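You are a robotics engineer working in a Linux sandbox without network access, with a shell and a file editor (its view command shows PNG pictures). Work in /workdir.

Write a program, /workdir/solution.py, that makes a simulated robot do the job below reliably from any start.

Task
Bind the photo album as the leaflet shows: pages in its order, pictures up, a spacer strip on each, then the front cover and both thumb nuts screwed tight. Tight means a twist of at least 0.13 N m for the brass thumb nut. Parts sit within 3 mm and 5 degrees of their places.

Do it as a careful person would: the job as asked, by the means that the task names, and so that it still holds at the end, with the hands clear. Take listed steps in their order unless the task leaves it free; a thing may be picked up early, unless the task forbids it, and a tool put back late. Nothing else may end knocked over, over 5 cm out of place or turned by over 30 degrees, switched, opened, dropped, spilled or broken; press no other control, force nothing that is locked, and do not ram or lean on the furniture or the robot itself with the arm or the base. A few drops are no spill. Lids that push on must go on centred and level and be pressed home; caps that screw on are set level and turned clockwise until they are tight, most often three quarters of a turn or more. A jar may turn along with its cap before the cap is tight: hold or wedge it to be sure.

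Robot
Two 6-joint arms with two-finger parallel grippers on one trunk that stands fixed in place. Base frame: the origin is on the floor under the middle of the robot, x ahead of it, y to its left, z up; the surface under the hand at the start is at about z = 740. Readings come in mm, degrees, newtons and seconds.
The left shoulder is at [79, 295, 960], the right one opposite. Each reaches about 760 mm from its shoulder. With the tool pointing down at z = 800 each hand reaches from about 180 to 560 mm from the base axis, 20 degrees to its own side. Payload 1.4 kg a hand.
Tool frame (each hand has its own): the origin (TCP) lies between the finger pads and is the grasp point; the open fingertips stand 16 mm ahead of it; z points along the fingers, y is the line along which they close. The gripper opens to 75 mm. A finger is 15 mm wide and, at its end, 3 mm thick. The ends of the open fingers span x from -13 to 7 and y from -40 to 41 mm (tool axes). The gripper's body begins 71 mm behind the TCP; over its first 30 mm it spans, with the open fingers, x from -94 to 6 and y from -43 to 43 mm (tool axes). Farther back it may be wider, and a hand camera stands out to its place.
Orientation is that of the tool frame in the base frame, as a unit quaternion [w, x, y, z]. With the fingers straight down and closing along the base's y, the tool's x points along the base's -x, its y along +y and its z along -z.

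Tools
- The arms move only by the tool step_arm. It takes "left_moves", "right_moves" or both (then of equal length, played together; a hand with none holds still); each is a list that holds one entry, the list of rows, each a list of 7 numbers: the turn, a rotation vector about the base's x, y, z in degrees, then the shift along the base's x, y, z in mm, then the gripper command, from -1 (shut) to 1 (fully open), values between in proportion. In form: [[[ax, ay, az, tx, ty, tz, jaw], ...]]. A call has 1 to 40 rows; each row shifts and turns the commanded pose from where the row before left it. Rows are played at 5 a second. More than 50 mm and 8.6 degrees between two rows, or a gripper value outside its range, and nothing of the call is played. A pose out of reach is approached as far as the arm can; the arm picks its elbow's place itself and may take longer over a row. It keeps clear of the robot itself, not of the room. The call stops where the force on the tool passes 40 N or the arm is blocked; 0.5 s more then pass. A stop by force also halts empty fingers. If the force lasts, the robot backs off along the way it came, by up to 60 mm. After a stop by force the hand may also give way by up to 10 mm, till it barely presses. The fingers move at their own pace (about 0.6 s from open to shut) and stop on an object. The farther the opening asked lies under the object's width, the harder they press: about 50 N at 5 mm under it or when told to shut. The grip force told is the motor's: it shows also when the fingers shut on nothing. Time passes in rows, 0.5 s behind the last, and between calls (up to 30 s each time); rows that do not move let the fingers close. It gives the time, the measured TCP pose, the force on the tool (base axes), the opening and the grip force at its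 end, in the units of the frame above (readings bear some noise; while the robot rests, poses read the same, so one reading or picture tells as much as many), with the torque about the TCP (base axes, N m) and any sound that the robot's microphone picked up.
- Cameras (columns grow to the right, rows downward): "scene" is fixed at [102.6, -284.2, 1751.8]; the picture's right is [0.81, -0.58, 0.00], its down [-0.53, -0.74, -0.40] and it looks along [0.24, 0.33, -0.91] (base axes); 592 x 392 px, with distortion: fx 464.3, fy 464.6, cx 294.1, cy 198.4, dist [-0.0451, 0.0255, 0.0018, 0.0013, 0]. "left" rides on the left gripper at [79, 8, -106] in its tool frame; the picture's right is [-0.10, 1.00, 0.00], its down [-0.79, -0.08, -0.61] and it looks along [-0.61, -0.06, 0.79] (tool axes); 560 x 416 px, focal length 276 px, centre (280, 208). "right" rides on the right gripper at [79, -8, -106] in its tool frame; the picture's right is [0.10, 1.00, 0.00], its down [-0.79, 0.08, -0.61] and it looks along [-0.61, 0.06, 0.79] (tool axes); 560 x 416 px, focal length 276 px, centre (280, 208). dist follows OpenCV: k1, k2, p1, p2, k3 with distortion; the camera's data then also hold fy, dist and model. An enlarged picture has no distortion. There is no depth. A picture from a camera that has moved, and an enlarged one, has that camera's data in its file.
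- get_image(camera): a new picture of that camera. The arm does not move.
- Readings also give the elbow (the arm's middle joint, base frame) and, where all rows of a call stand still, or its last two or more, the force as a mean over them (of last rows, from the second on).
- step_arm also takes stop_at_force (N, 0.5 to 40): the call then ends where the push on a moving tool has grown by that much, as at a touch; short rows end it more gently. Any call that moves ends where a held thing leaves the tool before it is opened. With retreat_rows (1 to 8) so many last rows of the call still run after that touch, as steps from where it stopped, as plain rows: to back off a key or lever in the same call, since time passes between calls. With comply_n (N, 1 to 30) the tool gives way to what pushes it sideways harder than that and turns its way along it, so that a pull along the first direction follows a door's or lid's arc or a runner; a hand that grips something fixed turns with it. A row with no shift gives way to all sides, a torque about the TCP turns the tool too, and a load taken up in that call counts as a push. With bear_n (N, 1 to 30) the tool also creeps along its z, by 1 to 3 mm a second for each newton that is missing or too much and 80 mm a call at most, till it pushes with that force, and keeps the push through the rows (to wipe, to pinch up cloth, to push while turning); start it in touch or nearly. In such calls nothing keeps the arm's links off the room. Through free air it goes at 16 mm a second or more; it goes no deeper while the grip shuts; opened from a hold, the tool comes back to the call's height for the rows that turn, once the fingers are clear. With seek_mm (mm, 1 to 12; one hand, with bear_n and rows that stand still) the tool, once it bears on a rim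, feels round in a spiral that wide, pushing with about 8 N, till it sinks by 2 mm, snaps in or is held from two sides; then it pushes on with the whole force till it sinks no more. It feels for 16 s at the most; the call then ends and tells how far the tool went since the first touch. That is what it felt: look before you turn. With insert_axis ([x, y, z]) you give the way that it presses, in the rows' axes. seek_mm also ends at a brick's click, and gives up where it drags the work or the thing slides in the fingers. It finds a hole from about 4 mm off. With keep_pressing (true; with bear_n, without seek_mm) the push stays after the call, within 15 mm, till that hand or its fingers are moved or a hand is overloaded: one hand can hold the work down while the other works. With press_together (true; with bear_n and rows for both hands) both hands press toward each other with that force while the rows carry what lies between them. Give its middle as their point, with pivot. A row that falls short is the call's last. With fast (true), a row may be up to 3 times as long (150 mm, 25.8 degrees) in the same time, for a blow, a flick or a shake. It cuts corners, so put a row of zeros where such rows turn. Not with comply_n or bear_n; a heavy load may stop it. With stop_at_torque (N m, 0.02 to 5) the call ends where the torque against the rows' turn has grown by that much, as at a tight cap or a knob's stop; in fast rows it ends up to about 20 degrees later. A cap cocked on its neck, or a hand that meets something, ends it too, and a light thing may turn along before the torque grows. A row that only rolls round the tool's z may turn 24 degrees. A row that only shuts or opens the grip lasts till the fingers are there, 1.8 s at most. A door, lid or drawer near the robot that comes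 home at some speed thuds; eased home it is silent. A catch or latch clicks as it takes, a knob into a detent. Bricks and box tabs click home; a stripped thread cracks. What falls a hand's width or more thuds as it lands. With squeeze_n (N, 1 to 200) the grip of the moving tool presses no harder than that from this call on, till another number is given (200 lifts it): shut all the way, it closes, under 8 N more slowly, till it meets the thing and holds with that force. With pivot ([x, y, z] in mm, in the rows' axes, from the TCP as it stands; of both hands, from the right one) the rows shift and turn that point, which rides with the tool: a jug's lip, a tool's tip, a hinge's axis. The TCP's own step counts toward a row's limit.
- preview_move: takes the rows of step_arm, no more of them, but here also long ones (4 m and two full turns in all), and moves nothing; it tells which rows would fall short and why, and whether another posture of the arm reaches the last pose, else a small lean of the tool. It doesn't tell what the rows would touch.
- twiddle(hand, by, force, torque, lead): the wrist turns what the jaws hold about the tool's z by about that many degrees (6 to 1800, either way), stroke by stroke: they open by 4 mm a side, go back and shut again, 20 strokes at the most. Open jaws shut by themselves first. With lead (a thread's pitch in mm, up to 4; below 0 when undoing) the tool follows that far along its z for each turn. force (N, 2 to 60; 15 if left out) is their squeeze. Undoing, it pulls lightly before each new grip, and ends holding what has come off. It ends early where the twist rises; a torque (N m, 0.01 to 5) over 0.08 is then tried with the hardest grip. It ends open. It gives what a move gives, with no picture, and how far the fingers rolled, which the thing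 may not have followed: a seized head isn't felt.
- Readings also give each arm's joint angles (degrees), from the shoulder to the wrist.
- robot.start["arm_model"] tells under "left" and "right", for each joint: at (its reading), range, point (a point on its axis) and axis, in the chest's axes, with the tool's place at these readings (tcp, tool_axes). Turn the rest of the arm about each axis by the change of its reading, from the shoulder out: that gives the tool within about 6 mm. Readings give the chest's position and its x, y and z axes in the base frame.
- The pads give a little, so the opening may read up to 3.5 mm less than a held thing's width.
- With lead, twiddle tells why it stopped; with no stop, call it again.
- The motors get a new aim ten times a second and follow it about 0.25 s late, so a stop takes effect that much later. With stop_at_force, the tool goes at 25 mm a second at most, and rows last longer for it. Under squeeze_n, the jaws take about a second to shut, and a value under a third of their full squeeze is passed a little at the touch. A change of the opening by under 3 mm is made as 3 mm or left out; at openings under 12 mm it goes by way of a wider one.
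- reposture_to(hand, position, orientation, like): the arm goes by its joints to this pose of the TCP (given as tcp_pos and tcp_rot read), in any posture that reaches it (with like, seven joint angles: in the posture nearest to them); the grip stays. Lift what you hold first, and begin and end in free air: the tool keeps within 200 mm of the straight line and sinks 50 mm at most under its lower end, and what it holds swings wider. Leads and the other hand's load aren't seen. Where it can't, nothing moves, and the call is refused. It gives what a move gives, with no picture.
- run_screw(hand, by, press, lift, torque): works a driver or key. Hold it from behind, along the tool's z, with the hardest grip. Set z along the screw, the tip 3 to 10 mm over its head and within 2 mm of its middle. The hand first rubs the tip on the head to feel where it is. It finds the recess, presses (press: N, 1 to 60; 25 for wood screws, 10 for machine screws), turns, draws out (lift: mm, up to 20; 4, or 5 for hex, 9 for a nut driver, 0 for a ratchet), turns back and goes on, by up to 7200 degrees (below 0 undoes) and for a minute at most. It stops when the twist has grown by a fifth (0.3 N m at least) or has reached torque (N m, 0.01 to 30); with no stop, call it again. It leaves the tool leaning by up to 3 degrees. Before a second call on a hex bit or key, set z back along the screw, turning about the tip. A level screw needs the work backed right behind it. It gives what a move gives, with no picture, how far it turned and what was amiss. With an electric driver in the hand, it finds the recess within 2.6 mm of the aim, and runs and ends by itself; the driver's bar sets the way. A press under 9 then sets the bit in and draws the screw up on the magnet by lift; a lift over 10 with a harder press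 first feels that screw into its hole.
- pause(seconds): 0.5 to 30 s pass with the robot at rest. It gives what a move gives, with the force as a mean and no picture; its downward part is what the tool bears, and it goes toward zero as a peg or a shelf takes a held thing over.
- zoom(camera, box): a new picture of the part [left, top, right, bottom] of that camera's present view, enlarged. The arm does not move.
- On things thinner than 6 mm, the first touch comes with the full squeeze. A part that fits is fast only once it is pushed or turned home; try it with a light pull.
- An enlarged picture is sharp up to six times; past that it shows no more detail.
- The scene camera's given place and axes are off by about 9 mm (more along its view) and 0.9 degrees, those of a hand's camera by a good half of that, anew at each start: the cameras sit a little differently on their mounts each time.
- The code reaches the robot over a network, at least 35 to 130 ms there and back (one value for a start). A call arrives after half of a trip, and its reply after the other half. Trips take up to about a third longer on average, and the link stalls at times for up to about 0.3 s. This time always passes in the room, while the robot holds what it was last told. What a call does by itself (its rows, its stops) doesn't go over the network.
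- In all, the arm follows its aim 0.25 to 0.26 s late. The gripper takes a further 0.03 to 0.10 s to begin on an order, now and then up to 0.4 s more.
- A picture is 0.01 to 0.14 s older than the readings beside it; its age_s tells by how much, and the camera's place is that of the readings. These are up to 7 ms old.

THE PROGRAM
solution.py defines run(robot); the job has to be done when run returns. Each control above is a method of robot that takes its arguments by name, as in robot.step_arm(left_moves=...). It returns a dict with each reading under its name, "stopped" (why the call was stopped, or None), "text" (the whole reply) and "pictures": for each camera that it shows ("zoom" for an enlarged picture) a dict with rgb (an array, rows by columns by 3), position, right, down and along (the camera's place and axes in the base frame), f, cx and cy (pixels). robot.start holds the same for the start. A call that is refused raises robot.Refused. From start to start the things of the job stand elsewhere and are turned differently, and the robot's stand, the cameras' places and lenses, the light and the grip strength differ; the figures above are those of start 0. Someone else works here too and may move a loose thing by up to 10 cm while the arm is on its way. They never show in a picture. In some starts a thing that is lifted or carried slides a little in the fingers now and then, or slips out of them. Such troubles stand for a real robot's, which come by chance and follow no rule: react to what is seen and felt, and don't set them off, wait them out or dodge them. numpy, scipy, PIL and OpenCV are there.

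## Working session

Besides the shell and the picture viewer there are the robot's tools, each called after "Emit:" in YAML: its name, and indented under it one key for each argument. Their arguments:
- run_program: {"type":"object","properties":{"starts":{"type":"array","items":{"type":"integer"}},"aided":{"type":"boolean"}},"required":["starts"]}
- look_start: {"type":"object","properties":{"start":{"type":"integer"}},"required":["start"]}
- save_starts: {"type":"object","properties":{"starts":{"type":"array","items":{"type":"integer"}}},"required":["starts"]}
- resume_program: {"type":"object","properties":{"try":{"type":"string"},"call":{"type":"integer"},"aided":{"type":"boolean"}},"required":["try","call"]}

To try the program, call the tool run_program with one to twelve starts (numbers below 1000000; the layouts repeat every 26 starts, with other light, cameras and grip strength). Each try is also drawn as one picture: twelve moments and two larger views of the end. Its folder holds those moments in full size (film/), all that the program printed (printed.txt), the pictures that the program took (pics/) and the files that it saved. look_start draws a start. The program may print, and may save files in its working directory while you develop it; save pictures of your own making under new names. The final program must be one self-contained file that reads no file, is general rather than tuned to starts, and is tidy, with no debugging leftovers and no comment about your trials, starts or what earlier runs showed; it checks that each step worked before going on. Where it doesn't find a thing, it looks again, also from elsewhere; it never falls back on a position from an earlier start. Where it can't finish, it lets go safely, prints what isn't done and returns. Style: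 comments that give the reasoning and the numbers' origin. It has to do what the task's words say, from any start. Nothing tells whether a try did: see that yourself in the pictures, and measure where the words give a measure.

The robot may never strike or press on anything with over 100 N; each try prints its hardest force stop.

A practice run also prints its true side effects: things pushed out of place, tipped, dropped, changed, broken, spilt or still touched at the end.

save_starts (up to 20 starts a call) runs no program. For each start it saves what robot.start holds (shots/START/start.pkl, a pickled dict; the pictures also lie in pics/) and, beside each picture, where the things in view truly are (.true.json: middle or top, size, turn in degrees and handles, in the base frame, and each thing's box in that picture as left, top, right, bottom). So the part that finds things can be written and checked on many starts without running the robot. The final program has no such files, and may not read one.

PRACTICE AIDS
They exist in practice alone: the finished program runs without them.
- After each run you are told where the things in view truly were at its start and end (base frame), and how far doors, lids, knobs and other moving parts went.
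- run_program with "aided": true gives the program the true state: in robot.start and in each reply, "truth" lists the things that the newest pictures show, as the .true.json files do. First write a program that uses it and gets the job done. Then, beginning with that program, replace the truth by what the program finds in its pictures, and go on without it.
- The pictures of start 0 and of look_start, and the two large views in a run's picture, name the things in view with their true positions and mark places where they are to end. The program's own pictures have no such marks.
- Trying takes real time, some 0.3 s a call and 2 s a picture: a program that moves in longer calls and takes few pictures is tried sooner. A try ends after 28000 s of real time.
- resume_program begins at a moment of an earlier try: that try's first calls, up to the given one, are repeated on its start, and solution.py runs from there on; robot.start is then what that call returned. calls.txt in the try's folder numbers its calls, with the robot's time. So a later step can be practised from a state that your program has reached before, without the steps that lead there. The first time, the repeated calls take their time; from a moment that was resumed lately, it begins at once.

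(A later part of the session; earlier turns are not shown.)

```bash
cd /workdir; cat src/h_take.py src/i_stack.py
```

```text
# ---------------------------------------------------------------- picking up

DESCENT = (0, 0, -12)
NUT_HEADING = -30   # of the hand that sets a nut on: the other one then sees between its fingers
LEANS = range(14, 45, 6)    # a hand reaches farther the more its fingers point away from the robot


# How parts stand from the back cover when their holes meet the tips of the posts.

def on_tips(slope):
    return shift(z=POST_HEIGHT) @ turn(x=-slope)


def nut_on_tip(x):
    return shift(x, 0, POST_HEIGHT) @ turn(z=NUT_HEADING)


# Poses of the tool from the parts. The fingertips stand 16 mm ahead of the tool's origin.

def sheet_grip(lean):
    """By the faces, 17 mm in from the free end."""
    return shift(-20, -122, 2) @ turn(x=90) @ turn(y=-lean) @ DOWN


def strip_grip(lean, ahead):
    """Across the middle, the strip this far ahead of the tool's origin."""
    return shift(z=1.5) @ turn(y=-lean) @ DOWN @ shift(1, 0, -ahead)


def nut_grip(lean, heading=0):
    """By the upper 8 mm, so that the fingertips stay off the cover when the nut is home."""
    return shift(z=NUT_HEIGHT / 2) @ turn(z=heading) @ turn(y=-lean) @ DOWN @ shift(1.5, 0, -14 - lean / 25)


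def in_slot(sheet):
    """A sheet's pose when stood upright in its slot, where it cannot jam, and its way out.

    From the farther racks that way slants toward the robot, so the elbow need not straighten.
    """
    middle = apply(sheet.T, (0, 0, sheet.thickness / 2))
    return pose(middle, turn(x=-90)) @ shift(z=-sheet.thickness / 2), np.array([-16 * (middle[0] > 0), 0, 48])


class Picker(Survey):
    def choose(self, arm, plans, ignore):
        """The first plan for whose tool poses the arm has ample reach and room, or else the best."""
        q, spare = arm.solve(np.concatenate(list(plans.values())))
        room = self.room(arm, q, ignore, 35, [])
        worst = np.minimum(np.where(spare < 0, -99, spare), room + 4).reshape(len(plans), -1).min(1)
        if worst.max() < 0:
            raise Trouble(f"the {arm.side} hand has no reach or no room for a grip")
        return list(plans)[np.argmax(worst > min(worst.max() - 1, 4))]

    def hover(self, arm, T, way=DESCENT):
        """Go to a tool pose. Returns a picture from there, and how the arm's model errs there."""
        self.travel(arm, self.reach(arm, T), way=way)
        if arm.jaw < 75:
            self.do(Path(arm).grip(75))
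        wide = self.fix(arm)
        return wide, arm.tool() @ arm.mount @ inv(wide.view.T)

    def lift(self, arm, part, error, squeeze, way):
        """Shut the fingers on a part and raise it, if their opening shows that it is there."""
        self.do(Path(arm).grip(0).rest(4), squeeze_n=squeeze)
        note("opening", part.name, arm.opening)
        if not 0.5 * part.width < arm.opening < part.width + 5:
            self.do(Path(arm).grip(min(75, arm.opening + 20)).rest(2).along(way))
            raise Lost(f"the {part.name} is not between the fingers")
        self.scene.remove(part)
        arm.load, arm.load_in_hand, arm.taken_at = part, inv(arm.tool()) @ error @ part.T, arm.tool()
        arm.load_in_lens = inv(arm.mount) @ arm.load_in_hand
        if self.play(Path(arm).along(way, 8)) and arm.tool()[2, 3] < arm.taken_at[2, 3] + 12:
            self.let_go(arm, inv(error) @ arm.taken_at @ arm.load_in_hand)
            self.do(Path(arm).grip(min(75, arm.opening + 25)).rest(2).along(way))
            raise Trouble(f"the {part.name} does not come up")

    def let_go(self, arm, place):
        part, arm.load = arm.load, None
        part.T = place
        self.scene.append(part)

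    def plan_sheet(self, sheet):
        """A grip for a sheet, and the least slope at which it can be held to the posts.

        The flatter it is, the better it slides on, but the wrist has to stay above the
        sheets that are still in the racks.
        """
        arm, (upright, out) = self.right, in_slot(sheet)
        plans = [(sheet_grip(lean), slope) for slope in range(16, 35) for lean in (22, 16, 28, 34, 40)]
        poses = [T @ grip for grip, slope in plans for T in
                 (upright, pose(out) @ upright, *(shift(z=z) @ self.album.T @ on_tips(slope) for z in (-4, 25)))]
        q, spare = arm.solve(np.array(poses))
        good = ((spare > 3) & (self.room(arm, q, [sheet], 30, []) > 3)).reshape(-1, 4).all(1)
        if not good.any():
            raise Trouble(f"there is no way to bring the {sheet.name} to the posts")
        return plans[good.argmax()]

    def take_sheet(self, sheet, grip):
        arm, (upright, out) = self.right, in_slot(sheet)
        wide, error = self.hover(arm, pose(out) @ upright @ grip, -out / 4)
        fit([wide], [sheet], [Freedom(sheet, IN_RACK)], self.in_view())
        sheet.T = in_slot(sheet)[0]
        self.do(Path(arm).grip(38).line(error @ sheet.T @ grip, 7).rest(1))
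        self.lift(arm, sheet, error, 30, out)

    def take_lying(self, part, grip, squeeze):
        """Take a strip or nut with the left hand. It may have been moved since it was last seen."""
        arm = self.left
        wide, error = self.hover(arm, shift(z=42) @ part.T @ grip)
        close = self.shoot(arm, wide.view, around(part, 12))
        if fit([close], [part], [Freedom(part, (2, 2, 0.3, 0.3, 0.3, 2 * (not part.rods)))], self.in_view())[0] < 0.55:
            raise Lost(f"the {part.name} is no longer where it was")
        self.do(Path(arm).grip(42).line(error @ shift(z=3) @ part.T @ grip, 5).rest(1))
        # The pads are narrow and the arm lands 2 mm off, so the last of the way is steered by sight.
        for near_enough in (1.5, 1.5, 1.8, 2.1, 2.4, 2.7, 3):
            view = View(inv(error) @ arm.tool() @ arm.mount)
            close = self.shoot(arm, view, around(part, 8))
            if fit([close], [part], [Freedom(view, (2, 2, 2, 0, 0, 0.2), part.T)], self.in_view())[0] < 0.5:
                self.do(Path(arm).along((0, 0, 40)))
                raise Lost(f"the {part.name} is no longer where it was")
            miss = gap(view.T @ inv(arm.mount), part.T @ grip)[:3]
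            error = arm.tool() @ arm.mount @ inv(view.T)
            note("  grip miss", miss, end="")
            if norm(miss) < near_enough:
                break
            self.do(Path(arm).along(-miss, CREEP).rest(1))
        self.lift(arm, part, error, squeeze, (0, 0, 42))

    def take_spacer(self, spacer):
        arm = self.left
        if not -115 < heading_of(spacer.T) < 65:        # the wrist's range; both ends are alike
            spacer.T = spacer.T @ turn(z=180)
        # On the rails the fingers can reach past the strip; elsewhere they just touch the ground.
        tips = apply(spacer.T, corners((-8, 8), (-20, -12, 12, 20), [-5]))
        raised = all(body.distance(tips).min() > 0 for body in self.scene + [KEEP_OUT])
        places = [shift(z=z) @ T for T in (spacer.T, self.album.T @ shift(z=35)) for z in (3, 40)]
        grips = {lean: strip_grip(lean, 11.5 if raised else 14) for lean in (*range(10, 46, 5), 5, 0)}
        grip = grips[self.choose(arm, {lean: places @ grip for lean, grip in grips.items()}, [spacer, self.album])]
        self.take_lying(spacer, grip, 15)

    def take_nut(self, nut, x):
        arm = self.left
        nut.T = nut.T @ turn(z=-heading_of(nut.T))
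        heading, lean = self.choose(arm, {
            (heading, lean): [shift(z=z) @ T @ nut_grip(lean) for z in (0, 35)
                              for T in (nut.T @ turn(z=heading), self.album.T @ nut_on_tip(x))]
            for lean in LEANS for heading in (-30, 0, -60, 30, -90, 60, 90)}, [nut, self.album])
        nut.T = nut.T @ turn(z=heading)
        self.take_lying(nut, nut_grip(lean), 20)

    def search_for(self, make, near, levels):
        """Look for one more strip or nut, first round a place, then all over the board."""
        near = corners((-70, 70), (-70, 70), [MAT_Z]) + (*near[:2], 0)
        for points, direction in ((near, (-0.2, 0.2, 1)), (TRAY, (-0.5, 0, 1)), (near, (0.2, -0.3, 1)),
                                  (TRAY, (0.1, 0.4, 1)), (JIG, (-0.3, 0, 1)), (JIG, (0.3, 0.3, 1))):
            for part in self.spot(self.left, self.look(self.left, points, direction, 320), make, levels, 1):
                return part
        raise Trouble(f"no further {make(np.eye(4)).name} is to be found")


# ---------------------------------------------------------------- stacking
# The holes leave under a millimetre of play, so while one hand threads a part onto the
# posts, the other one holds its camera to them.

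SPINE = np.vstack([corners((-66, 66), (30, 88), (780, 832)),        # the space round the posts
                   corners((-45, -33, 33, 45), (58, 70), [828])])
SLIDE = np.array([3, 0.7, 3, 1, 3, 1])      # how a part may shift between the pads, in tool axes
STEADY = (0.3, 0.3, 0.3, 0.05, 0.05, 0.05)  # a camera that is meant to stand still
SHAKEN = (1, 1, 1, 0.3, 0.3, 0.3)           # and one placed by a wide picture alone
ASIDE = np.array([(0, 0, 0), (-0.4, 0, 0.3), (0.4, 0, 0.3), (0, 0, 0)])     # other sides to watch from


class Stacker(Picker):
    def __init__(self, robot):
        super().__init__(robot)
        self.stack = []

    def seat(self):
        """Where the next part belongs."""
        return self.album.T @ shift(z=sum(part.thickness for part in self.stack))

    def landmarks(self, play):
        """What a picture of the posts is fitted to, and how that may have shifted."""
        loose = [Freedom(top, (play, play, 0.2, 0.1, 0.1, play)) for top in self.stack[-1:]]
        return ([self.board, self.album] + self.stack[-1:],
                [Freedom([self.album] + self.stack, (play, play, 0, 0, 0, play / 2))] + loose)

    def watch(self, eye, direction, work=None):
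        """Take a hand's camera to the posts, clear of the other arm's postures at work."""
        wide = self.look(eye, SPINE, direction, 200 if eye is self.left else 230, work)
        bodies, freedoms = self.landmarks(0.5)
        close = self.shoot(eye, wide.view, SPINE)
        fit([close, wide], bodies, freedoms + [Freedom(wide.view, SHAKEN)], self.in_view())
        note("watch", self.album.T[:3, 3], round(heading_of(self.album.T), 2), (wide.view.T[:3, 3] - SPINE.mean(0)).round())
        return wide.view

    def see_load(self, arm, view, doubt=1.0):
        """Find the part in a hand from the watching camera; returns whether it was seen well."""
        part, eye, play = arm.load, self.other(arm), STEADY
        for doubt in (doubt, 2 * doubt + 1, 7):
            part.T = arm.tool() @ arm.load_in_hand
            own = View(part.T @ inv(arm.load_in_lens))
            holes = apply(part.T, corners((-45, 45), (-12, 12), (0, 3)))
            side = self.shoot(eye, view, around(part, 22) if part.rods else np.vstack([SPINE, holes]), own)
            bodies, freedoms = self.landmarks(0.2)
            freedoms.append(Freedom(view, play))
            if arm is self.left:
                # This hand's own camera sees its load too (the other one has a sheet edge on).
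                # It tells well in which direction the part is, but poorly how far away.
                close = self.shoot(arm, own, around(part, 30 if part.rods else 15))
                held = fit([close], [part], [Freedom(part, doubt * SLIDE / 2, arm.tool())], self.in_view())[0]
                close.ignored = [part]
                sight = pose(part.T[:3, 3], triad(unit((part.T - own.T)[:3, 3]), (0, 0, 1)))
                freedoms = [Freedom([part, own], np.sqrt(doubt) * np.array([2, 2, 2, 0.4, 0.4, 0.4])),
                            Freedom(own, (3, 0.1, 0.1, 0.3, 0.3, 0.3), sight)] + freedoms
                shares = fit([side, close], [part] + bodies, freedoms, self.in_view())
                shares[0] = min(shares[0], held)
            else:
                freedoms = [Freedom(part, doubt * SLIDE / 2 + (1, 1, 1, 0, 0, 0), arm.tool())] + freedoms
                shares = fit([side], [part] + bodies, freedoms, self.in_view())
            note("     seen", shares, doubt, end="")
            # Where neither the board nor what lies on it fits, they or the camera have shifted.
            if max(shares[1], shares[2:].min()) < 0.6:
                view.T, play = self.fix(eye).view.T, SHAKEN
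            elif shares[0] > 0.55:
                arm.load_in_hand, arm.load_in_lens = inv(arm.tool()) @ part.T, inv(own.T) @ part.T
                return True
        part.T = arm.tool() @ arm.load_in_hand
        return False

    def offsets(self, part, place):
        """How far a part's holes are from a place on the album, in that place's axes."""
        holes = np.array([[*hole, 0] for hole in part.holes] or [[0, 0, 0]])
        return apply(inv(self.album.T @ place) @ part.T, holes) - holes

    def thread(self, arm, place, direction, depth, push):
        """Get the held part onto the posts, watched from that direction or, failing that, another."""
        return self.insist(arm, [partial(self.steer, arm, place, direction + aside, depth, push) for aside in ASIDE])

    def steer(self, arm, place, direction, depth, push):
        """Steer the held part to its place on the tips of the posts, and `depth` down on them.

        It comes square to its own face, since that way the holes are widest, and is aimed
        `push` farther than it can go. Only then does a sloping part follow the posts.
        """
        part, eye = arm.load, self.other(arm)
        axes = (self.album.T @ place)[:3, :3]
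        up, goal = axes[:, 2], -depth * axes[2]
        # The leaning left hand drifts outward as it sinks, so it aims a little short.
        aim = np.array([-0.35 * (arm is self.left), 0])
        offsets = partial(self.offsets, part, place)

        def above(height):
            return self.album.T @ place @ shift(*aim, height)

        def see(doubt=1.0):
            if not self.see_load(arm, view, doubt):
                raise Trouble(f"the {part.name} is not to be seen well in the hand")

        # The watching hand has to leave room for all of the way down; strips are taken 20 mm down.
        heights = (-4, -20 * (arm is self.left), 22)
        work = [self.reach(arm, above(height) @ inv(arm.load_in_hand)) for height in heights]
        view, watching = self.watch(eye, direction, work), eye.angles
        self.travel(arm, work[-1], way=-12 * up)
        if abs(eye.angles - watching).max() > 2:        # it had to make way
            view = self.watch(eye, direction, work)
        see(2)
        note(" in hand", apply(arm.mount @ arm.load_in_lens, (0, 0, part.thickness / 2)), end="")
        held = inv(arm.tool(arm.aim)) @ part.T
        for attempt in range(16):
            self.do(Path(arm).run_up(self.reach(arm, above(5) @ inv(held), arm.aim), -12 * up))
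            see()
            # Part of a small miss is chance, so only part of it is corrected.
            miss = gap(inv(above(5)) @ part.T, np.eye(4))
            held = held @ motion(miss * (1 if attempt == 0 or norm(miss[:3]) > 3 else 0.6))
            note(" miss", miss)
            if norm(offsets()[:, :2] - aim).max() > 0.8 + 0.04 * attempt or norm(miss[3:5]) > 2:
                continue
            onto = -offsets().mean(0) * (0, 0, 1) - (0, 0, push)
            onward = goal - offsets().mean(0) * (0, 1, 0)
            self.do(Path(arm).along(axes @ onto, CREEP, arm.heading).along(axes @ onward, CREEP, arm.heading).rest(1))
            for nudge in range(4):
                see()
                upright = offsets() @ axes.T
                note(" down", upright.ravel(), offsets()[:, 1], arm.force)
                # A part that rests on a tip's chamfer gets 1 mm down at most.
                if upright[:, 2].max() < -2.3 and norm(upright[:, :2]).max() < 1.9:
                    return view
                if nudge == 3 or norm(upright[:, :2]).max() > (1.9 if part.rods else 3):
                    break
                # It rests on a tip: draw it toward the middle.
                toward = np.clip(goal - offsets().mean(0), -1, 1)
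                self.do(Path(arm).along(axes @ toward, CREEP, arm.heading).rest(3))
            self.do(Path(arm).along((depth + push + 9) * up, 3))
        raise Trouble(f"the {part.name} does not go onto the posts")

    def lay_sheet(self, sheet, slope):
        arm = self.right
        # At the end of the sheet the wrist gives 7 mm for a newton, hence the long push.
        view = self.thread(arm, on_tips(slope), (0, np.tan(np.radians(slope + 3)), 1), 5, 5)
        self.let_go(arm, self.seat())
        # The lower finger eases the free end down, then draws out from under it.
        tool, path = arm.tool(), Path(arm)
        away = apply(self.seat(), (-20, -152, 12))
        for opening in range(12, 76, 9):
            tips = apply(tool, corners([0], (-opening / 2, opening / 2), [16]))
            if opening == 12 or tips[:, 2].min() > away[2]:
                tip = tips[tips[:, 2].argmin()]
                path.grip(opening).rest(1)
        ends = np.array([pose(away - tip) @ about(tip, turn(x=-steeper)) @ tool for steeper in range(0, 41, 2)])
        q, spare = arm.solve(ends, arm.aim)
        room = np.where(spare > 0, self.room(arm, q, self.stack + [sheet, self.album, self.board], 75), -99)
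        self.play(path.line(ends[np.minimum(room, 10).argmax()], 6).rest(2).along((0, -5, 35)))
        self.bed(sheet, self.left, view)

    def lay_spacer(self, spacer):
        arm, tips = self.left, on_tips(0)
        view = self.thread(arm, tips, (0, -0.9, 1), 4, 1)
        # Off centre, the strip catches on the small step where the thread ends.
        self.do(Path(arm).along((0, 0, -THREAD - 3) - self.offsets(spacer, tips).mean(0), CREEP, arm.heading).rest(1))
        for _ in range(5):
            if not self.see_load(arm, view):
                break
            offsets = self.offsets(spacer, tips)
            # The fingertips reach under the strip and must stay off the page; its photo is 3 mm high.
            fingertips = apply(spacer.T @ inv(arm.mount @ arm.load_in_lens), corners((-6, 5), [0], [16]))
            drop = fingertips[:, 2].min() - self.seat()[2, 3] - 4.5
            note(" sink", offsets.ravel(), round(drop, 1))
            if offsets[:, 2].max() < -THREAD - 1 or drop < -3.5:
                self.do(Path(arm).along((0, 0, -max(drop, 0)), 3, arm.heading))
                break
            self.do(Path(arm).along((*-2.5 * unit(offsets.mean(0)[:2]), -0.7), CREEP).rest(2))
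        self.let_go(arm, self.seat())
        self.play(Path(arm).grip(29).rest(2).along((0, 0, 45)).grip(75))
        self.bed(spacer, self.right, view)

    def height_over_seat(self, part, eye, view):
        """How far the higher hole of a part on the posts is above its place; None if not on them."""
        picture, seat = self.shoot(eye, view, SPINE), self.seat()
        on_step = POST_HEIGHT - THREAD - (seat - self.album.T)[2, 3]
        best = 0.5, None
        for hang, loose in ((0, False), (on_step, False), (6, True), (15, True), (28, True)):
            if loose and best[0] > 0.75:
                break
            part.T = seat @ shift(z=hang) @ turn(x=0.4 * hang * (part.colour != "brown"))
            spread = (0.6, 0.6, 4, 2, 3, 0.6) if loose else (0.6, 0.6, 0.7, 0.4, 0.4, 0.6)
            share = fit([picture], [part], [Freedom(part, spread)], self.in_view())[0]
            note(part.name, "seated", round(hang), gap(part.T, seat), round(share, 2))
            if share > best[0] + 0.05 * loose and part.T[2, 3] > seat[2, 3] - 3:    # else it is the last of its kind
                best = share, part.T
        part.T = seat if best[1] is None else best[1]
        return None if best[1] is None else self.offsets(part, inv(self.album.T) @ seat)[:, 2].max()

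    def bed(self, part, eye, view):
        """See that a part has slid down the posts, and push it home where it hangs on them."""
        for aside in (*ASIDE, *ASIDE):
            height = self.height_over_seat(part, eye, view)
            if height is not None and height < 2.3:
                self.stack.append(part)
                return
            note("! hangs", height)
            if height is not None:
                self.insist(self.left, [partial(self.press_home, part)] * 2)
            eye = self.left
            view = self.watch(eye, (0, 0.9, 1) + aside)
        raise (Lost if height is None else Trouble)(f"the {part.name} does not lie in its place on the posts")

    def press_home(self, part):
        """Push a part down the posts with the shut fingers: aimed 3 mm too deep, they press by 2 N.

        In case it rests on the thread's step, they first draw it toward the middle, then every way.
        """
        arm, seat = self.left, self.seat() @ shift(x=-6, z=part.thickness - 4.5)
        top = shift(z=part.T[2, 3] - self.seat()[2, 3]) @ seat
        places = [seat, shift(z=50) @ seat]
        grip = strip_grip(self.choose(arm, {lean: places @ strip_grip(lean, 17) for lean in LEANS}, self.scene), 17)
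        over = self.album.T @ shift(x=-6, z=POST_HEIGHT + 12) @ grip
        _, error = self.hover(arm, over)
        path = Path(arm).grip(0).rest(4).line(error @ top @ grip, 3)
        x, y = -unit(self.offsets(part, np.eye(4)).mean(0)[:2])
        for dx, dy in ((x, y), (0, 0), (-y, x), (y, -x), (0, 0), (-x, -y), (0, 0)):
            path.line(error @ top @ shift(9 * dx, 5 * dy) @ grip, 2)      # the soft wrist takes up most of it
        self.do(path.line(error @ seat @ grip, 3).rest(2).line(error @ over).grip(75))
```

```bash
cd /workdir; cat src/j_fall.py
```

```text
# ---------------------------------------------------------------- a sheet that has fallen
# It comes to lie any way round, leaning on a rack, the jig or another sheet. One hand pinches
# it by a raised edge; then the hands pass it on till the right one has it by its free end.

MIDDLE, HALF = shift(0, -64, 1), np.array([53, 75])     # a sheet's middle and half size
OUTLINE = corners((-53, 53), (-75, 75), [0])
PINCH = 36      # mm that the fingers are open by as they come to its rim
SEARCH = (("right", RACKS, (-0.6, 0, 1)), ("right", RACKS, (-0.1, 0.4, 1)), ("left", JIG, (-0.4, 0, 1)),
          ("left", JIG, (0.2, 0.5, 1)), ("right", RACKS, (-0.1, -0.5, 1)), ("right", JIG, (0.2, -0.3, 1)),
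          ("left", TRAY, (-0.2, 0, 1)), ("right", RACKS, (0.3, 0, 1)))

# The directions of the sheets' hues, from and to, and their least depth, in shade and lamplight alike.
HUES = dict(pink=(-15, 42, 0.2), orange=(45, 73, 0.9), yellow=(75, 100, 1.0),
            green=(100, 175, 0.45), navy=(-145, -90, 0.18), purple=(-85, -15, 0.3))
NEAR_BOARD = Body("table", np.eye(4)).box((-260, 230), (-500, 330), (0, TABLE_Z))


def has_hue(tones, colour):
    first, last, depth = HUES[colour]
    direction = np.degrees(np.arctan2(tones[..., 2], tones[..., 1]))
    return (direction > first) & (direction < last) & (norm(tones[..., 1:]) > depth)


class Sighting:
    """What every second pixel of a picture tells about a missing sheet."""

    def __init__(self, picture, colour, scene, cast_of_light):
        self.picture, self.eye = picture, picture.view.T[:3, 3]
        self.patches = has_hue(tone(cv2.GaussianBlur(picture.rgb, (0, 0), 0.7)[::2, ::2]) - cast_of_light, colour)
        self.pixels = 2.0 * np.moveaxis(np.indices(self.patches.shape)[::-1], 0, -1)
        self.shown = picture.shows(self.pixels)
        depth, drawn = cast(scene + [NEAR_BOARD], self.eye, picture.rays(self.pixels.reshape(-1, 2)))
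        # The hue proves nothing on things that have it anyway, on photos, or far from the board.
        telling = ~has_hue(drawn, colour) & (norm(drawn - tone(COLOURS["white"])) > 0.01) & (depth < 1e4)
        self.depth, self.pro, self.contra = (image.reshape(self.shown.shape).astype(np.float32) for image in (
            depth, (self.shown & self.patches).ravel() & telling, self.shown & ~self.patches))

    def support(self, poses):
        """The area seen in its hue of a sheet at each pose, less that of its margin seen in another.

        A plain sheet that faces the camera from 330 mm counts as 1.
        """
        X = corners(np.linspace(-50, 50, 9), np.linspace(-72, 72, 12), [0])
        margin = (abs(X[:, :2]) > HALF - 4).any(1)
        X = X @ np.swapaxes(poses[:, :3, :3], 1, 2) + poses[:, None, :3, 3]
        u, far = (self.picture.project(X) / 2).astype(np.float32), norm(X - self.eye)
        pro, contra = (cv2.remap(image, u, None, cv2.INTER_LINEAR) for image in (self.pro, self.contra))
        seen = cv2.remap(self.depth, u, None, cv2.INTER_NEAREST) > far - 4
        facing = abs((poses[:, :3, 2] * (poses[:, :3, 3] - self.eye)).sum(1))
        return facing * (seen * (pro - 0.5 * margin * contra) * 330 ** 2 / far ** 3).mean(1)


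def guess_sheet(sightings, rng):
    """The pose of a sheet's middle that the pictures support best, and that support."""
    def poses(x):       # from its x, y, the height of its lowest corner and three angles
        T = np.tile(np.eye(4), (x.shape[1], 1, 1))
        T[:, :3, :3] = Rotation.from_euler("ZXY", x[3:].T, degrees=True).as_matrix()
        T[:, :3, 3] = x[:3].T
        T[:, 2, 3] += abs(T[:, 2, :2]) @ HALF
        return T

    def cost(x):
        return -sum(each.support(poses(x)) for each in sightings)

    def evolve(sighting):
        """Begin with the best of many poses that have their rim on a pixel of the sheet's hue."""
        x = rng.uniform(*ranges.T, (10000, 6)).T
        x[4:] *= rng.uniform(size=(2, x.shape[1]))      # flat ones are likelier
        T, rim = poses(x), rng.normal(size=(x.shape[1], 2))
        rim = (T[:, :3, :2] @ (rim / abs(rim).max(1, keepdims=True) * (HALF - 3))[..., None])[..., 0]
        pixels = rng.choice(sighting.pixels[sighting.pro == sighting.pro.max()], len(T))
        x[:2] = (sighting.picture.on_level(pixels, T[:, 2:3, 3] + rim[:, 2:]) - rim)[:, :2].T
        return differential_evolution(cost, ranges, init=x.T[np.argsort(cost(x))[:200]], maxiter=100, seed=rng,
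                                      polish=False, vectorized=True, updating="deferred")

    ranges = np.array([(-230, 230), (-470, 250), (TABLE_Z, 815), (-180, 180), (-100, 100), (-100, 100)])
    clearest = sorted(sightings, key=lambda each: -each.pro.sum())[:3]
    best = min(map(evolve, clearest + sightings[-1:]), key=lambda result: result.fun)
    return poses(best.x[:, None])[0], -best.fun


def rim_grip(x, y, heading, roll, depth=20, tilt=0, higher=0):
    """From a sheet's middle: the tool that reaches `depth` over its rim at x, y, by the faces."""
    return (shift(x, y) @ turn(z=heading) @ turn(x=-tilt) @ shift(0, depth - 16, higher)
            @ turn(x=90) @ DOWN @ turn(z=roll))


def scoop(middle, hold, depth, tilt):
    """The tool above, before and at a fallen sheet's rim, where it grips hard, and where the sheet is clear.

    Fingers that shut hard aslant would squeeze the sheet out, so they first raise the rim with a
    light grip, on an arc round the sheet's far end, till sheet and fingers are nearly in line.
    """
    at = middle @ rim_grip(*hold, depth, tilt, PINCH / 2 - max(0, 10 - 0.3 * tilt))
    _, inward, up = (middle @ turn(z=hold[2]))[:3, :3].T
    outline = apply(inv(rim_grip(*hold, depth)), OUTLINE)
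    swing = np.radians(max(0, tilt - 8))
    raised = pose((outline[:, 2].max() - 16) * (np.sin(swing) * up + (1 - np.cos(swing)) * inward)) @ at
    before, out = pose(-(depth + 8) * inward) @ at, unit((0, 0, 1.5) - at[:3, 2])
    rise = max(25, JIG_Z + 15 - apply(raised, outline)[:, 2].min())
    return pose(50 * out) @ before, before, at, raised, pose(out * rise / out[2]) @ raised


def rim_holds(across, along, slants):
    """Places on a sheet's ends and sides, with the headings and rolls that a hand may have there."""
    places = [(x, -75 * s, 90 - 90 * s) for x in across for s in (-1, 1)]
    places += [(53 * s, y, 90 * s) for y in along for s in (-1, 1)]
    holds = [(x, y, inward + slant, roll) for x, y, inward in places for slant in slants for roll in (0, 180)]
    return [hold for hold in holds if (abs(apply(rim_grip(*hold), (0, 0, 16))[:2]) < HALF - 3).all()]


class Hold:
    """One hand's pose T from a sheet's middle, with its arm's postures for places where the hands may meet."""

    def __init__(self, rig, arm, T, places):
        self.rig, self.arm, self.T, self.places = rig, arm, T, places
        self.postures, self.spare = arm.solve(places @ T)

    def shared(self, other):
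        """The places that both arms reach, if the two hands leave each other room on the sheet."""
        X, r = np.split(hand_balls(40), [3], 1)
        apart = self.arm is not other.arm and (cdist(apply(self.T, X), apply(other.T, X)) - r - r.T).min() > BERTH
        return np.flatnonzero(apart & (np.minimum(self.spare, other.spare) > 6))

    def ease(self, places, seeds):
        """Postures at the sheet, just before it and looking at either face aslant, and the leeway in each."""
        looks = [pose(R=self.T) @ turn(x=slant) @ shift(z=-160) for slant in (-40, 40)]
        poses = places[:, None] @ np.array([self.T, self.T @ shift(z=-55)] + looks)
        q, spare = self.arm.solve(poses.reshape(-1, 4, 4), np.repeat(self.postures[seeds], 4, 0))
        # Folded past 150 degrees, the forearm comes close to the upper arm.
        ease = np.min([spare, 150 - q[:, 2], self.rig.room(self.arm, q, opening=75, others=[]) - 20], 0)
        return q.reshape(-1, 4, 6), np.where(spare < 0, -30, ease).reshape(-1, 4)

    def meeting(self, taking):
        """Postures for this arm to offer the sheet in and for the other one to look from, or None.

        Few places suit both arms well, so the best ones are varied again and again.
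        """
        rng, count = self.rig.rng, 200
        seeds = rng.choice(self.shared(taking), count)
        places, rows = self.places[seeds], np.arange(count)[:, None]
        for _ in range(5):
            places = places @ [motion(d) for d in rng.normal(0, (20, 20, 20, 8, 8, 8), (count, 6))]
            (offering, own), (coming, other) = self.ease(places, seeds), taking.ease(places, seeds)
            chosen = rows, np.where(other[:, 2:3] > other[:, 3:], (0, 1, 2), (0, 1, 3))
            (X, r), (Y, s) = self.arm.balls(offering[:, 0], PINCH), taking.arm.balls(coming[chosen], 40)
            apart = (norm(Y[..., None, :] - X[:, None, None, :ARM_BALLS]) - s[:, None] - r[:ARM_BALLS]).min((1, 2, 3))
            lack = np.maximum(0, 8 - np.c_[own[:, :2], other[chosen], apart - BERTH + 6]).sum(1)
            if lack.min() == 0:
                return offering[lack.argmin(), 0], coming[chosen][lack.argmin(), 2]
            best = np.argsort(lack)[:count // 10].repeat(10)
            places, seeds = places[best], seeds[best]
        return None


class Rescuer(Stacker):
    def orient(self, sheet, pictures):
        """Fit a sheet each of the four ways round that look alike from afar, and keep the one that
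        finds the most edges, those of its holes and photo too. Returns whether it fits well."""
        middle, fits = sheet.T @ MIDDLE, []
        for way in (turn(), turn(x=180), turn(y=180), turn(z=180)):
            sheet.T = middle @ way @ inv(MIDDLE)
            share = fit(pictures, [sheet], [Freedom(sheet, (4, 4, 4, 3, 3, 3), middle)], self.in_view())[0]
            count = sum(Edges(picture, [sheet], self.in_view()).telling.sum() for picture in pictures)
            fits.append((count * (share - 0.5), share, sheet.T))
        note("  orient", [(int(f[0]), int(100 * f[1])) for f in fits])
        _, share, sheet.T = max(fits, key=lambda each: each[0])
        return share > 0.65

    def locate(self, sheet):
        """Look all over the board for a sheet, and closely at where it seems to be."""
        self.scene = [body for body in self.scene if body is not sheet]
        sightings = []

        def search(arm, points, direction, distance):
            wide = self.look(arm, points, direction, distance, margin=35)
            sightings.append(Sighting(wide, sheet.colour, self.scene, self.light_in(wide)))
            middle, support = guess_sheet(sightings, self.rng) if len(sightings) > 1 else (MIDDLE, 0)
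            sheet.T = middle @ inv(MIDDLE)
            note("search", arm.side, middle[:3, 3], middle[:3, 2], round(support, 2))
            return support

        def confirm():
            middle = sheet.T @ MIDDLE
            eye = self.right if middle[1, 3] < -100 else self.left
            face = middle[:3, 2] * np.sign(middle[2, 2] - 0.2 * middle[0, 2])
            search(eye, around(sheet, 0), face + (-0.2, 0, 0.9), 290)
            best = sorted(sightings, key=lambda each: -each.support((sheet.T @ MIDDLE)[None])[0])[:3]
            close = self.shoot(eye, sightings[-1].picture.view, around(sheet, 15))
            return self.orient(sheet, [close] + [each.picture for each in best])

        for arm, points, direction in SEARCH:
            with suppress(Trouble):         # a view that cannot be had is left out
                if search(getattr(self, arm), points, direction, 330) > 0.15 and confirm():
                    return self.scene.append(sheet)
        raise Trouble(f"the {sheet.name} is not to be found")

    def plan_pinch(self, sheet, shunned):
        """The arm, its poses and the hold that suit best to take a fallen sheet."""
        middle = sheet.T @ MIDDLE @ turn(x=180 * (sheet.T[2, 2] < 0))
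        holds = rim_holds((-49, -35, 0, 35, 49), (-71, -55, -20, 20, 55, 71), (-60, -40, -20, 0, 20, 40, 60))
        ways = list(itertools.product(holds, (30, 21, 13), (0, 15, 30, 45)))
        plans = np.array([scoop(middle, *way) for way in ways])
        # Deep, flat holds are the safest, and one that has failed is unlikely to work next time.
        overlaps = [min(HALF - abs(apply(rim_grip(*hold, *how), (0, 0, 16))[:2])) for hold, *how in ways]
        costs = [0.3 * tilt - 0.7 * min(overlap, 14 + 0.5 * tilt) + 6 * sum(norm(gap(poses[2], T)) < 35 for T in shunned)
                 for (*_, tilt), overlap, poses in zip(ways, overlaps, plans)]
        merits = np.full((2, len(ways)), -np.inf)
        for arm, merit in zip(self.arms, merits):
            q, spare = arm.solve(plans[:, 2])
            some = np.flatnonzero(spare >= min(2, spare.max()))
            q, spare = arm.solve(np.concatenate(plans[some]), np.repeat(q[some], 5, 0))
            room = self.room(arm, q, [sheet], PINCH, []).reshape(-1, 5).min(1)
            room, spare = np.minimum(room, self.room(arm, q[::5], (), PINCH, []) - 6), spare.reshape(-1, 5).min(1)
            merit[some] = np.where((room > -3) & (spare > 2), room.clip(max=8) + 0.3 * spare.clip(max=10), -np.inf)
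        side, best = np.unravel_index(np.argmax(merits - costs), merits.shape)
        note("pinch", side, np.isfinite(merits).sum(1), round(merits[side, best], 1), ways[best])
        if np.isinf(merits[side, best]):
            raise Trouble(f"neither hand can get hold of the {sheet.name} where it lies")
        hold, depth, _ = ways[best]
        return self.arms[side], plans[best], inv(sheet.T) @ middle @ rim_grip(*hold, depth)

    def pinch(self, sheet, shunned):
        """Take a fallen sheet by its rim and raise it."""
        arm, poses, hold = self.plan_pinch(sheet, shunned)
        above, before, at = poses[:3]
        shunned.append(at)
        self.park(self.other(arm))
        self.do(Path(arm).grip(PINCH))
        self.travel(arm, self.reach(arm, above, self.reach(arm, at)), way=(before - above)[:3, 3] / 4)
        wide = self.fix(arm)
        _, before, at, raised, after = arm.tool() @ arm.mount @ inv(wide.view.T) @ poses
        self.play(Path(arm).line(before, 6).rest(1).line(at, 3).rest(1).grip(0).rest(4).line(raised, 4), squeeze_n=3)
        self.play(Path(arm).grip(0).rest(4), squeeze_n=30)
        note("pinched", arm.opening)
        self.scene.remove(sheet)
        self.hold_by(arm, sheet, hold)
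        self.do(Path(arm).line(after, 6).rest(2))
        note("raised", arm.opening)

    def hold_by(self, arm, sheet, hold):
        arm.load, arm.load_in_hand, arm.load_in_lens = sheet, inv(hold), inv(hold @ arm.mount)
        # Should the job be given up, the sheet is set down on the free mat before the jig.
        T = turn(y=-20) @ DOWN
        lowest = min(apply(T @ inv(hold) @ MIDDLE, OUTLINE), key=lambda X: X[2])
        arm.taken_at = pose((-120, -30, MAT_Z) - lowest) @ T

    def plan_passes(self, grip):
        """Holds from which passes between the hands lead to `grip`, those with the fewest first."""
        places = np.tile(np.eye(4), (1500, 1, 1))       # any way round, before the chest
        places[:, :3, :3] = Rotation.random(len(places), self.rng).as_matrix()
        places[:, :3, 3] = self.rng.uniform((440, -70, 980), (580, 70, 1080), (len(places), 3))
        places = self.left.stand @ places
        holds = [Hold(self, self.right, inv(MIDDLE) @ grip, places)]
        others = [Hold(self, arm, rim_grip(*hold), places)
                  for arm in self.arms for hold in rim_holds((-33, 33), (55, 0, -55), (0, -35, 35))]
        for later in holds:     # the list grows as it is gone through
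            counts = {hold: len(hold.shared(later)) for hold in others if hold not in holds}
            holds += sorted(filter(counts.get, counts), key=counts.get, reverse=True)
        note("holds", len(holds), len(others))
        return holds

    def pass_on(self, giver, holds):
        """Hand a sheet to the other hand. Returns whether it is now held by the first of the holds."""
        taker, sheet = self.other(giver), giver.load
        now = Hold(self, giver, inv(giver.load_in_hand @ MIDDLE), holds[0].places)
        for hold in holds:
            if len(now.shared(hold)) and (postures := now.meeting(hold)):
                break
        else:
            raise Trouble(f"the hands cannot pass the {sheet.name} on")
        offering, looking = postures
        note("meeting", giver.side, offering, looking, hold.T[:3, 3], holds.index(hold))
        self.travel(giver, offering)
        self.do(Path(taker).grip(75))
        self.travel(taker, looking, 5)
        planned = sheet.T @ MIDDLE
        close = self.shoot(taker, View(taker.tool() @ taker.mount), around(sheet, 25))
        seen = self.orient(sheet, [close])
        if seen:
            self.hold_by(giver, sheet, inv(sheet.T) @ giver.tool())
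        else:
            sheet.T = planned @ inv(MIDDLE)
        note("  in hand", gap(inv(planned) @ sheet.T @ MIDDLE, np.eye(4)))
        if norm(gap(sheet.T @ MIDDLE, planned)) > 25:       # it has swung far in the fingers: plan anew
            return False
        T = sheet.T @ MIDDLE @ hold.T
        self.do(Path(taker).grip(40).line(T @ shift(z=-55)).rest(1).line(T, 4).rest(1).grip(0).rest(4), squeeze_n=30)
        note("  taken", taker.opening)
        if taker.opening > 0.4 * sheet.width:
            giver.load = None
            self.hold_by(taker, sheet, MIDDLE @ hold.T)
        empty = giver if giver.load is None else taker
        self.do(Path(empty).grip(40).rest(3).along(-60 * empty.tool()[:3, 2], 8))
        self.park(empty)
        if empty is taker and not seen:
            raise Lost(f"the {sheet.name} is in neither hand")
        return empty is giver and hold is holds[0]

    def rescue(self, sheet, grip, shunned):
        """Get a fallen sheet into the right hand, by the grip that it needs for the posts."""
        holds = self.plan_passes(grip)
        self.pinch(sheet, shunned)
        for _ in range(8):
            if self.pass_on(self.left if self.left.load else self.right, holds):
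                return
        raise Trouble(f"the {sheet.name} does not come right in the hand")
```

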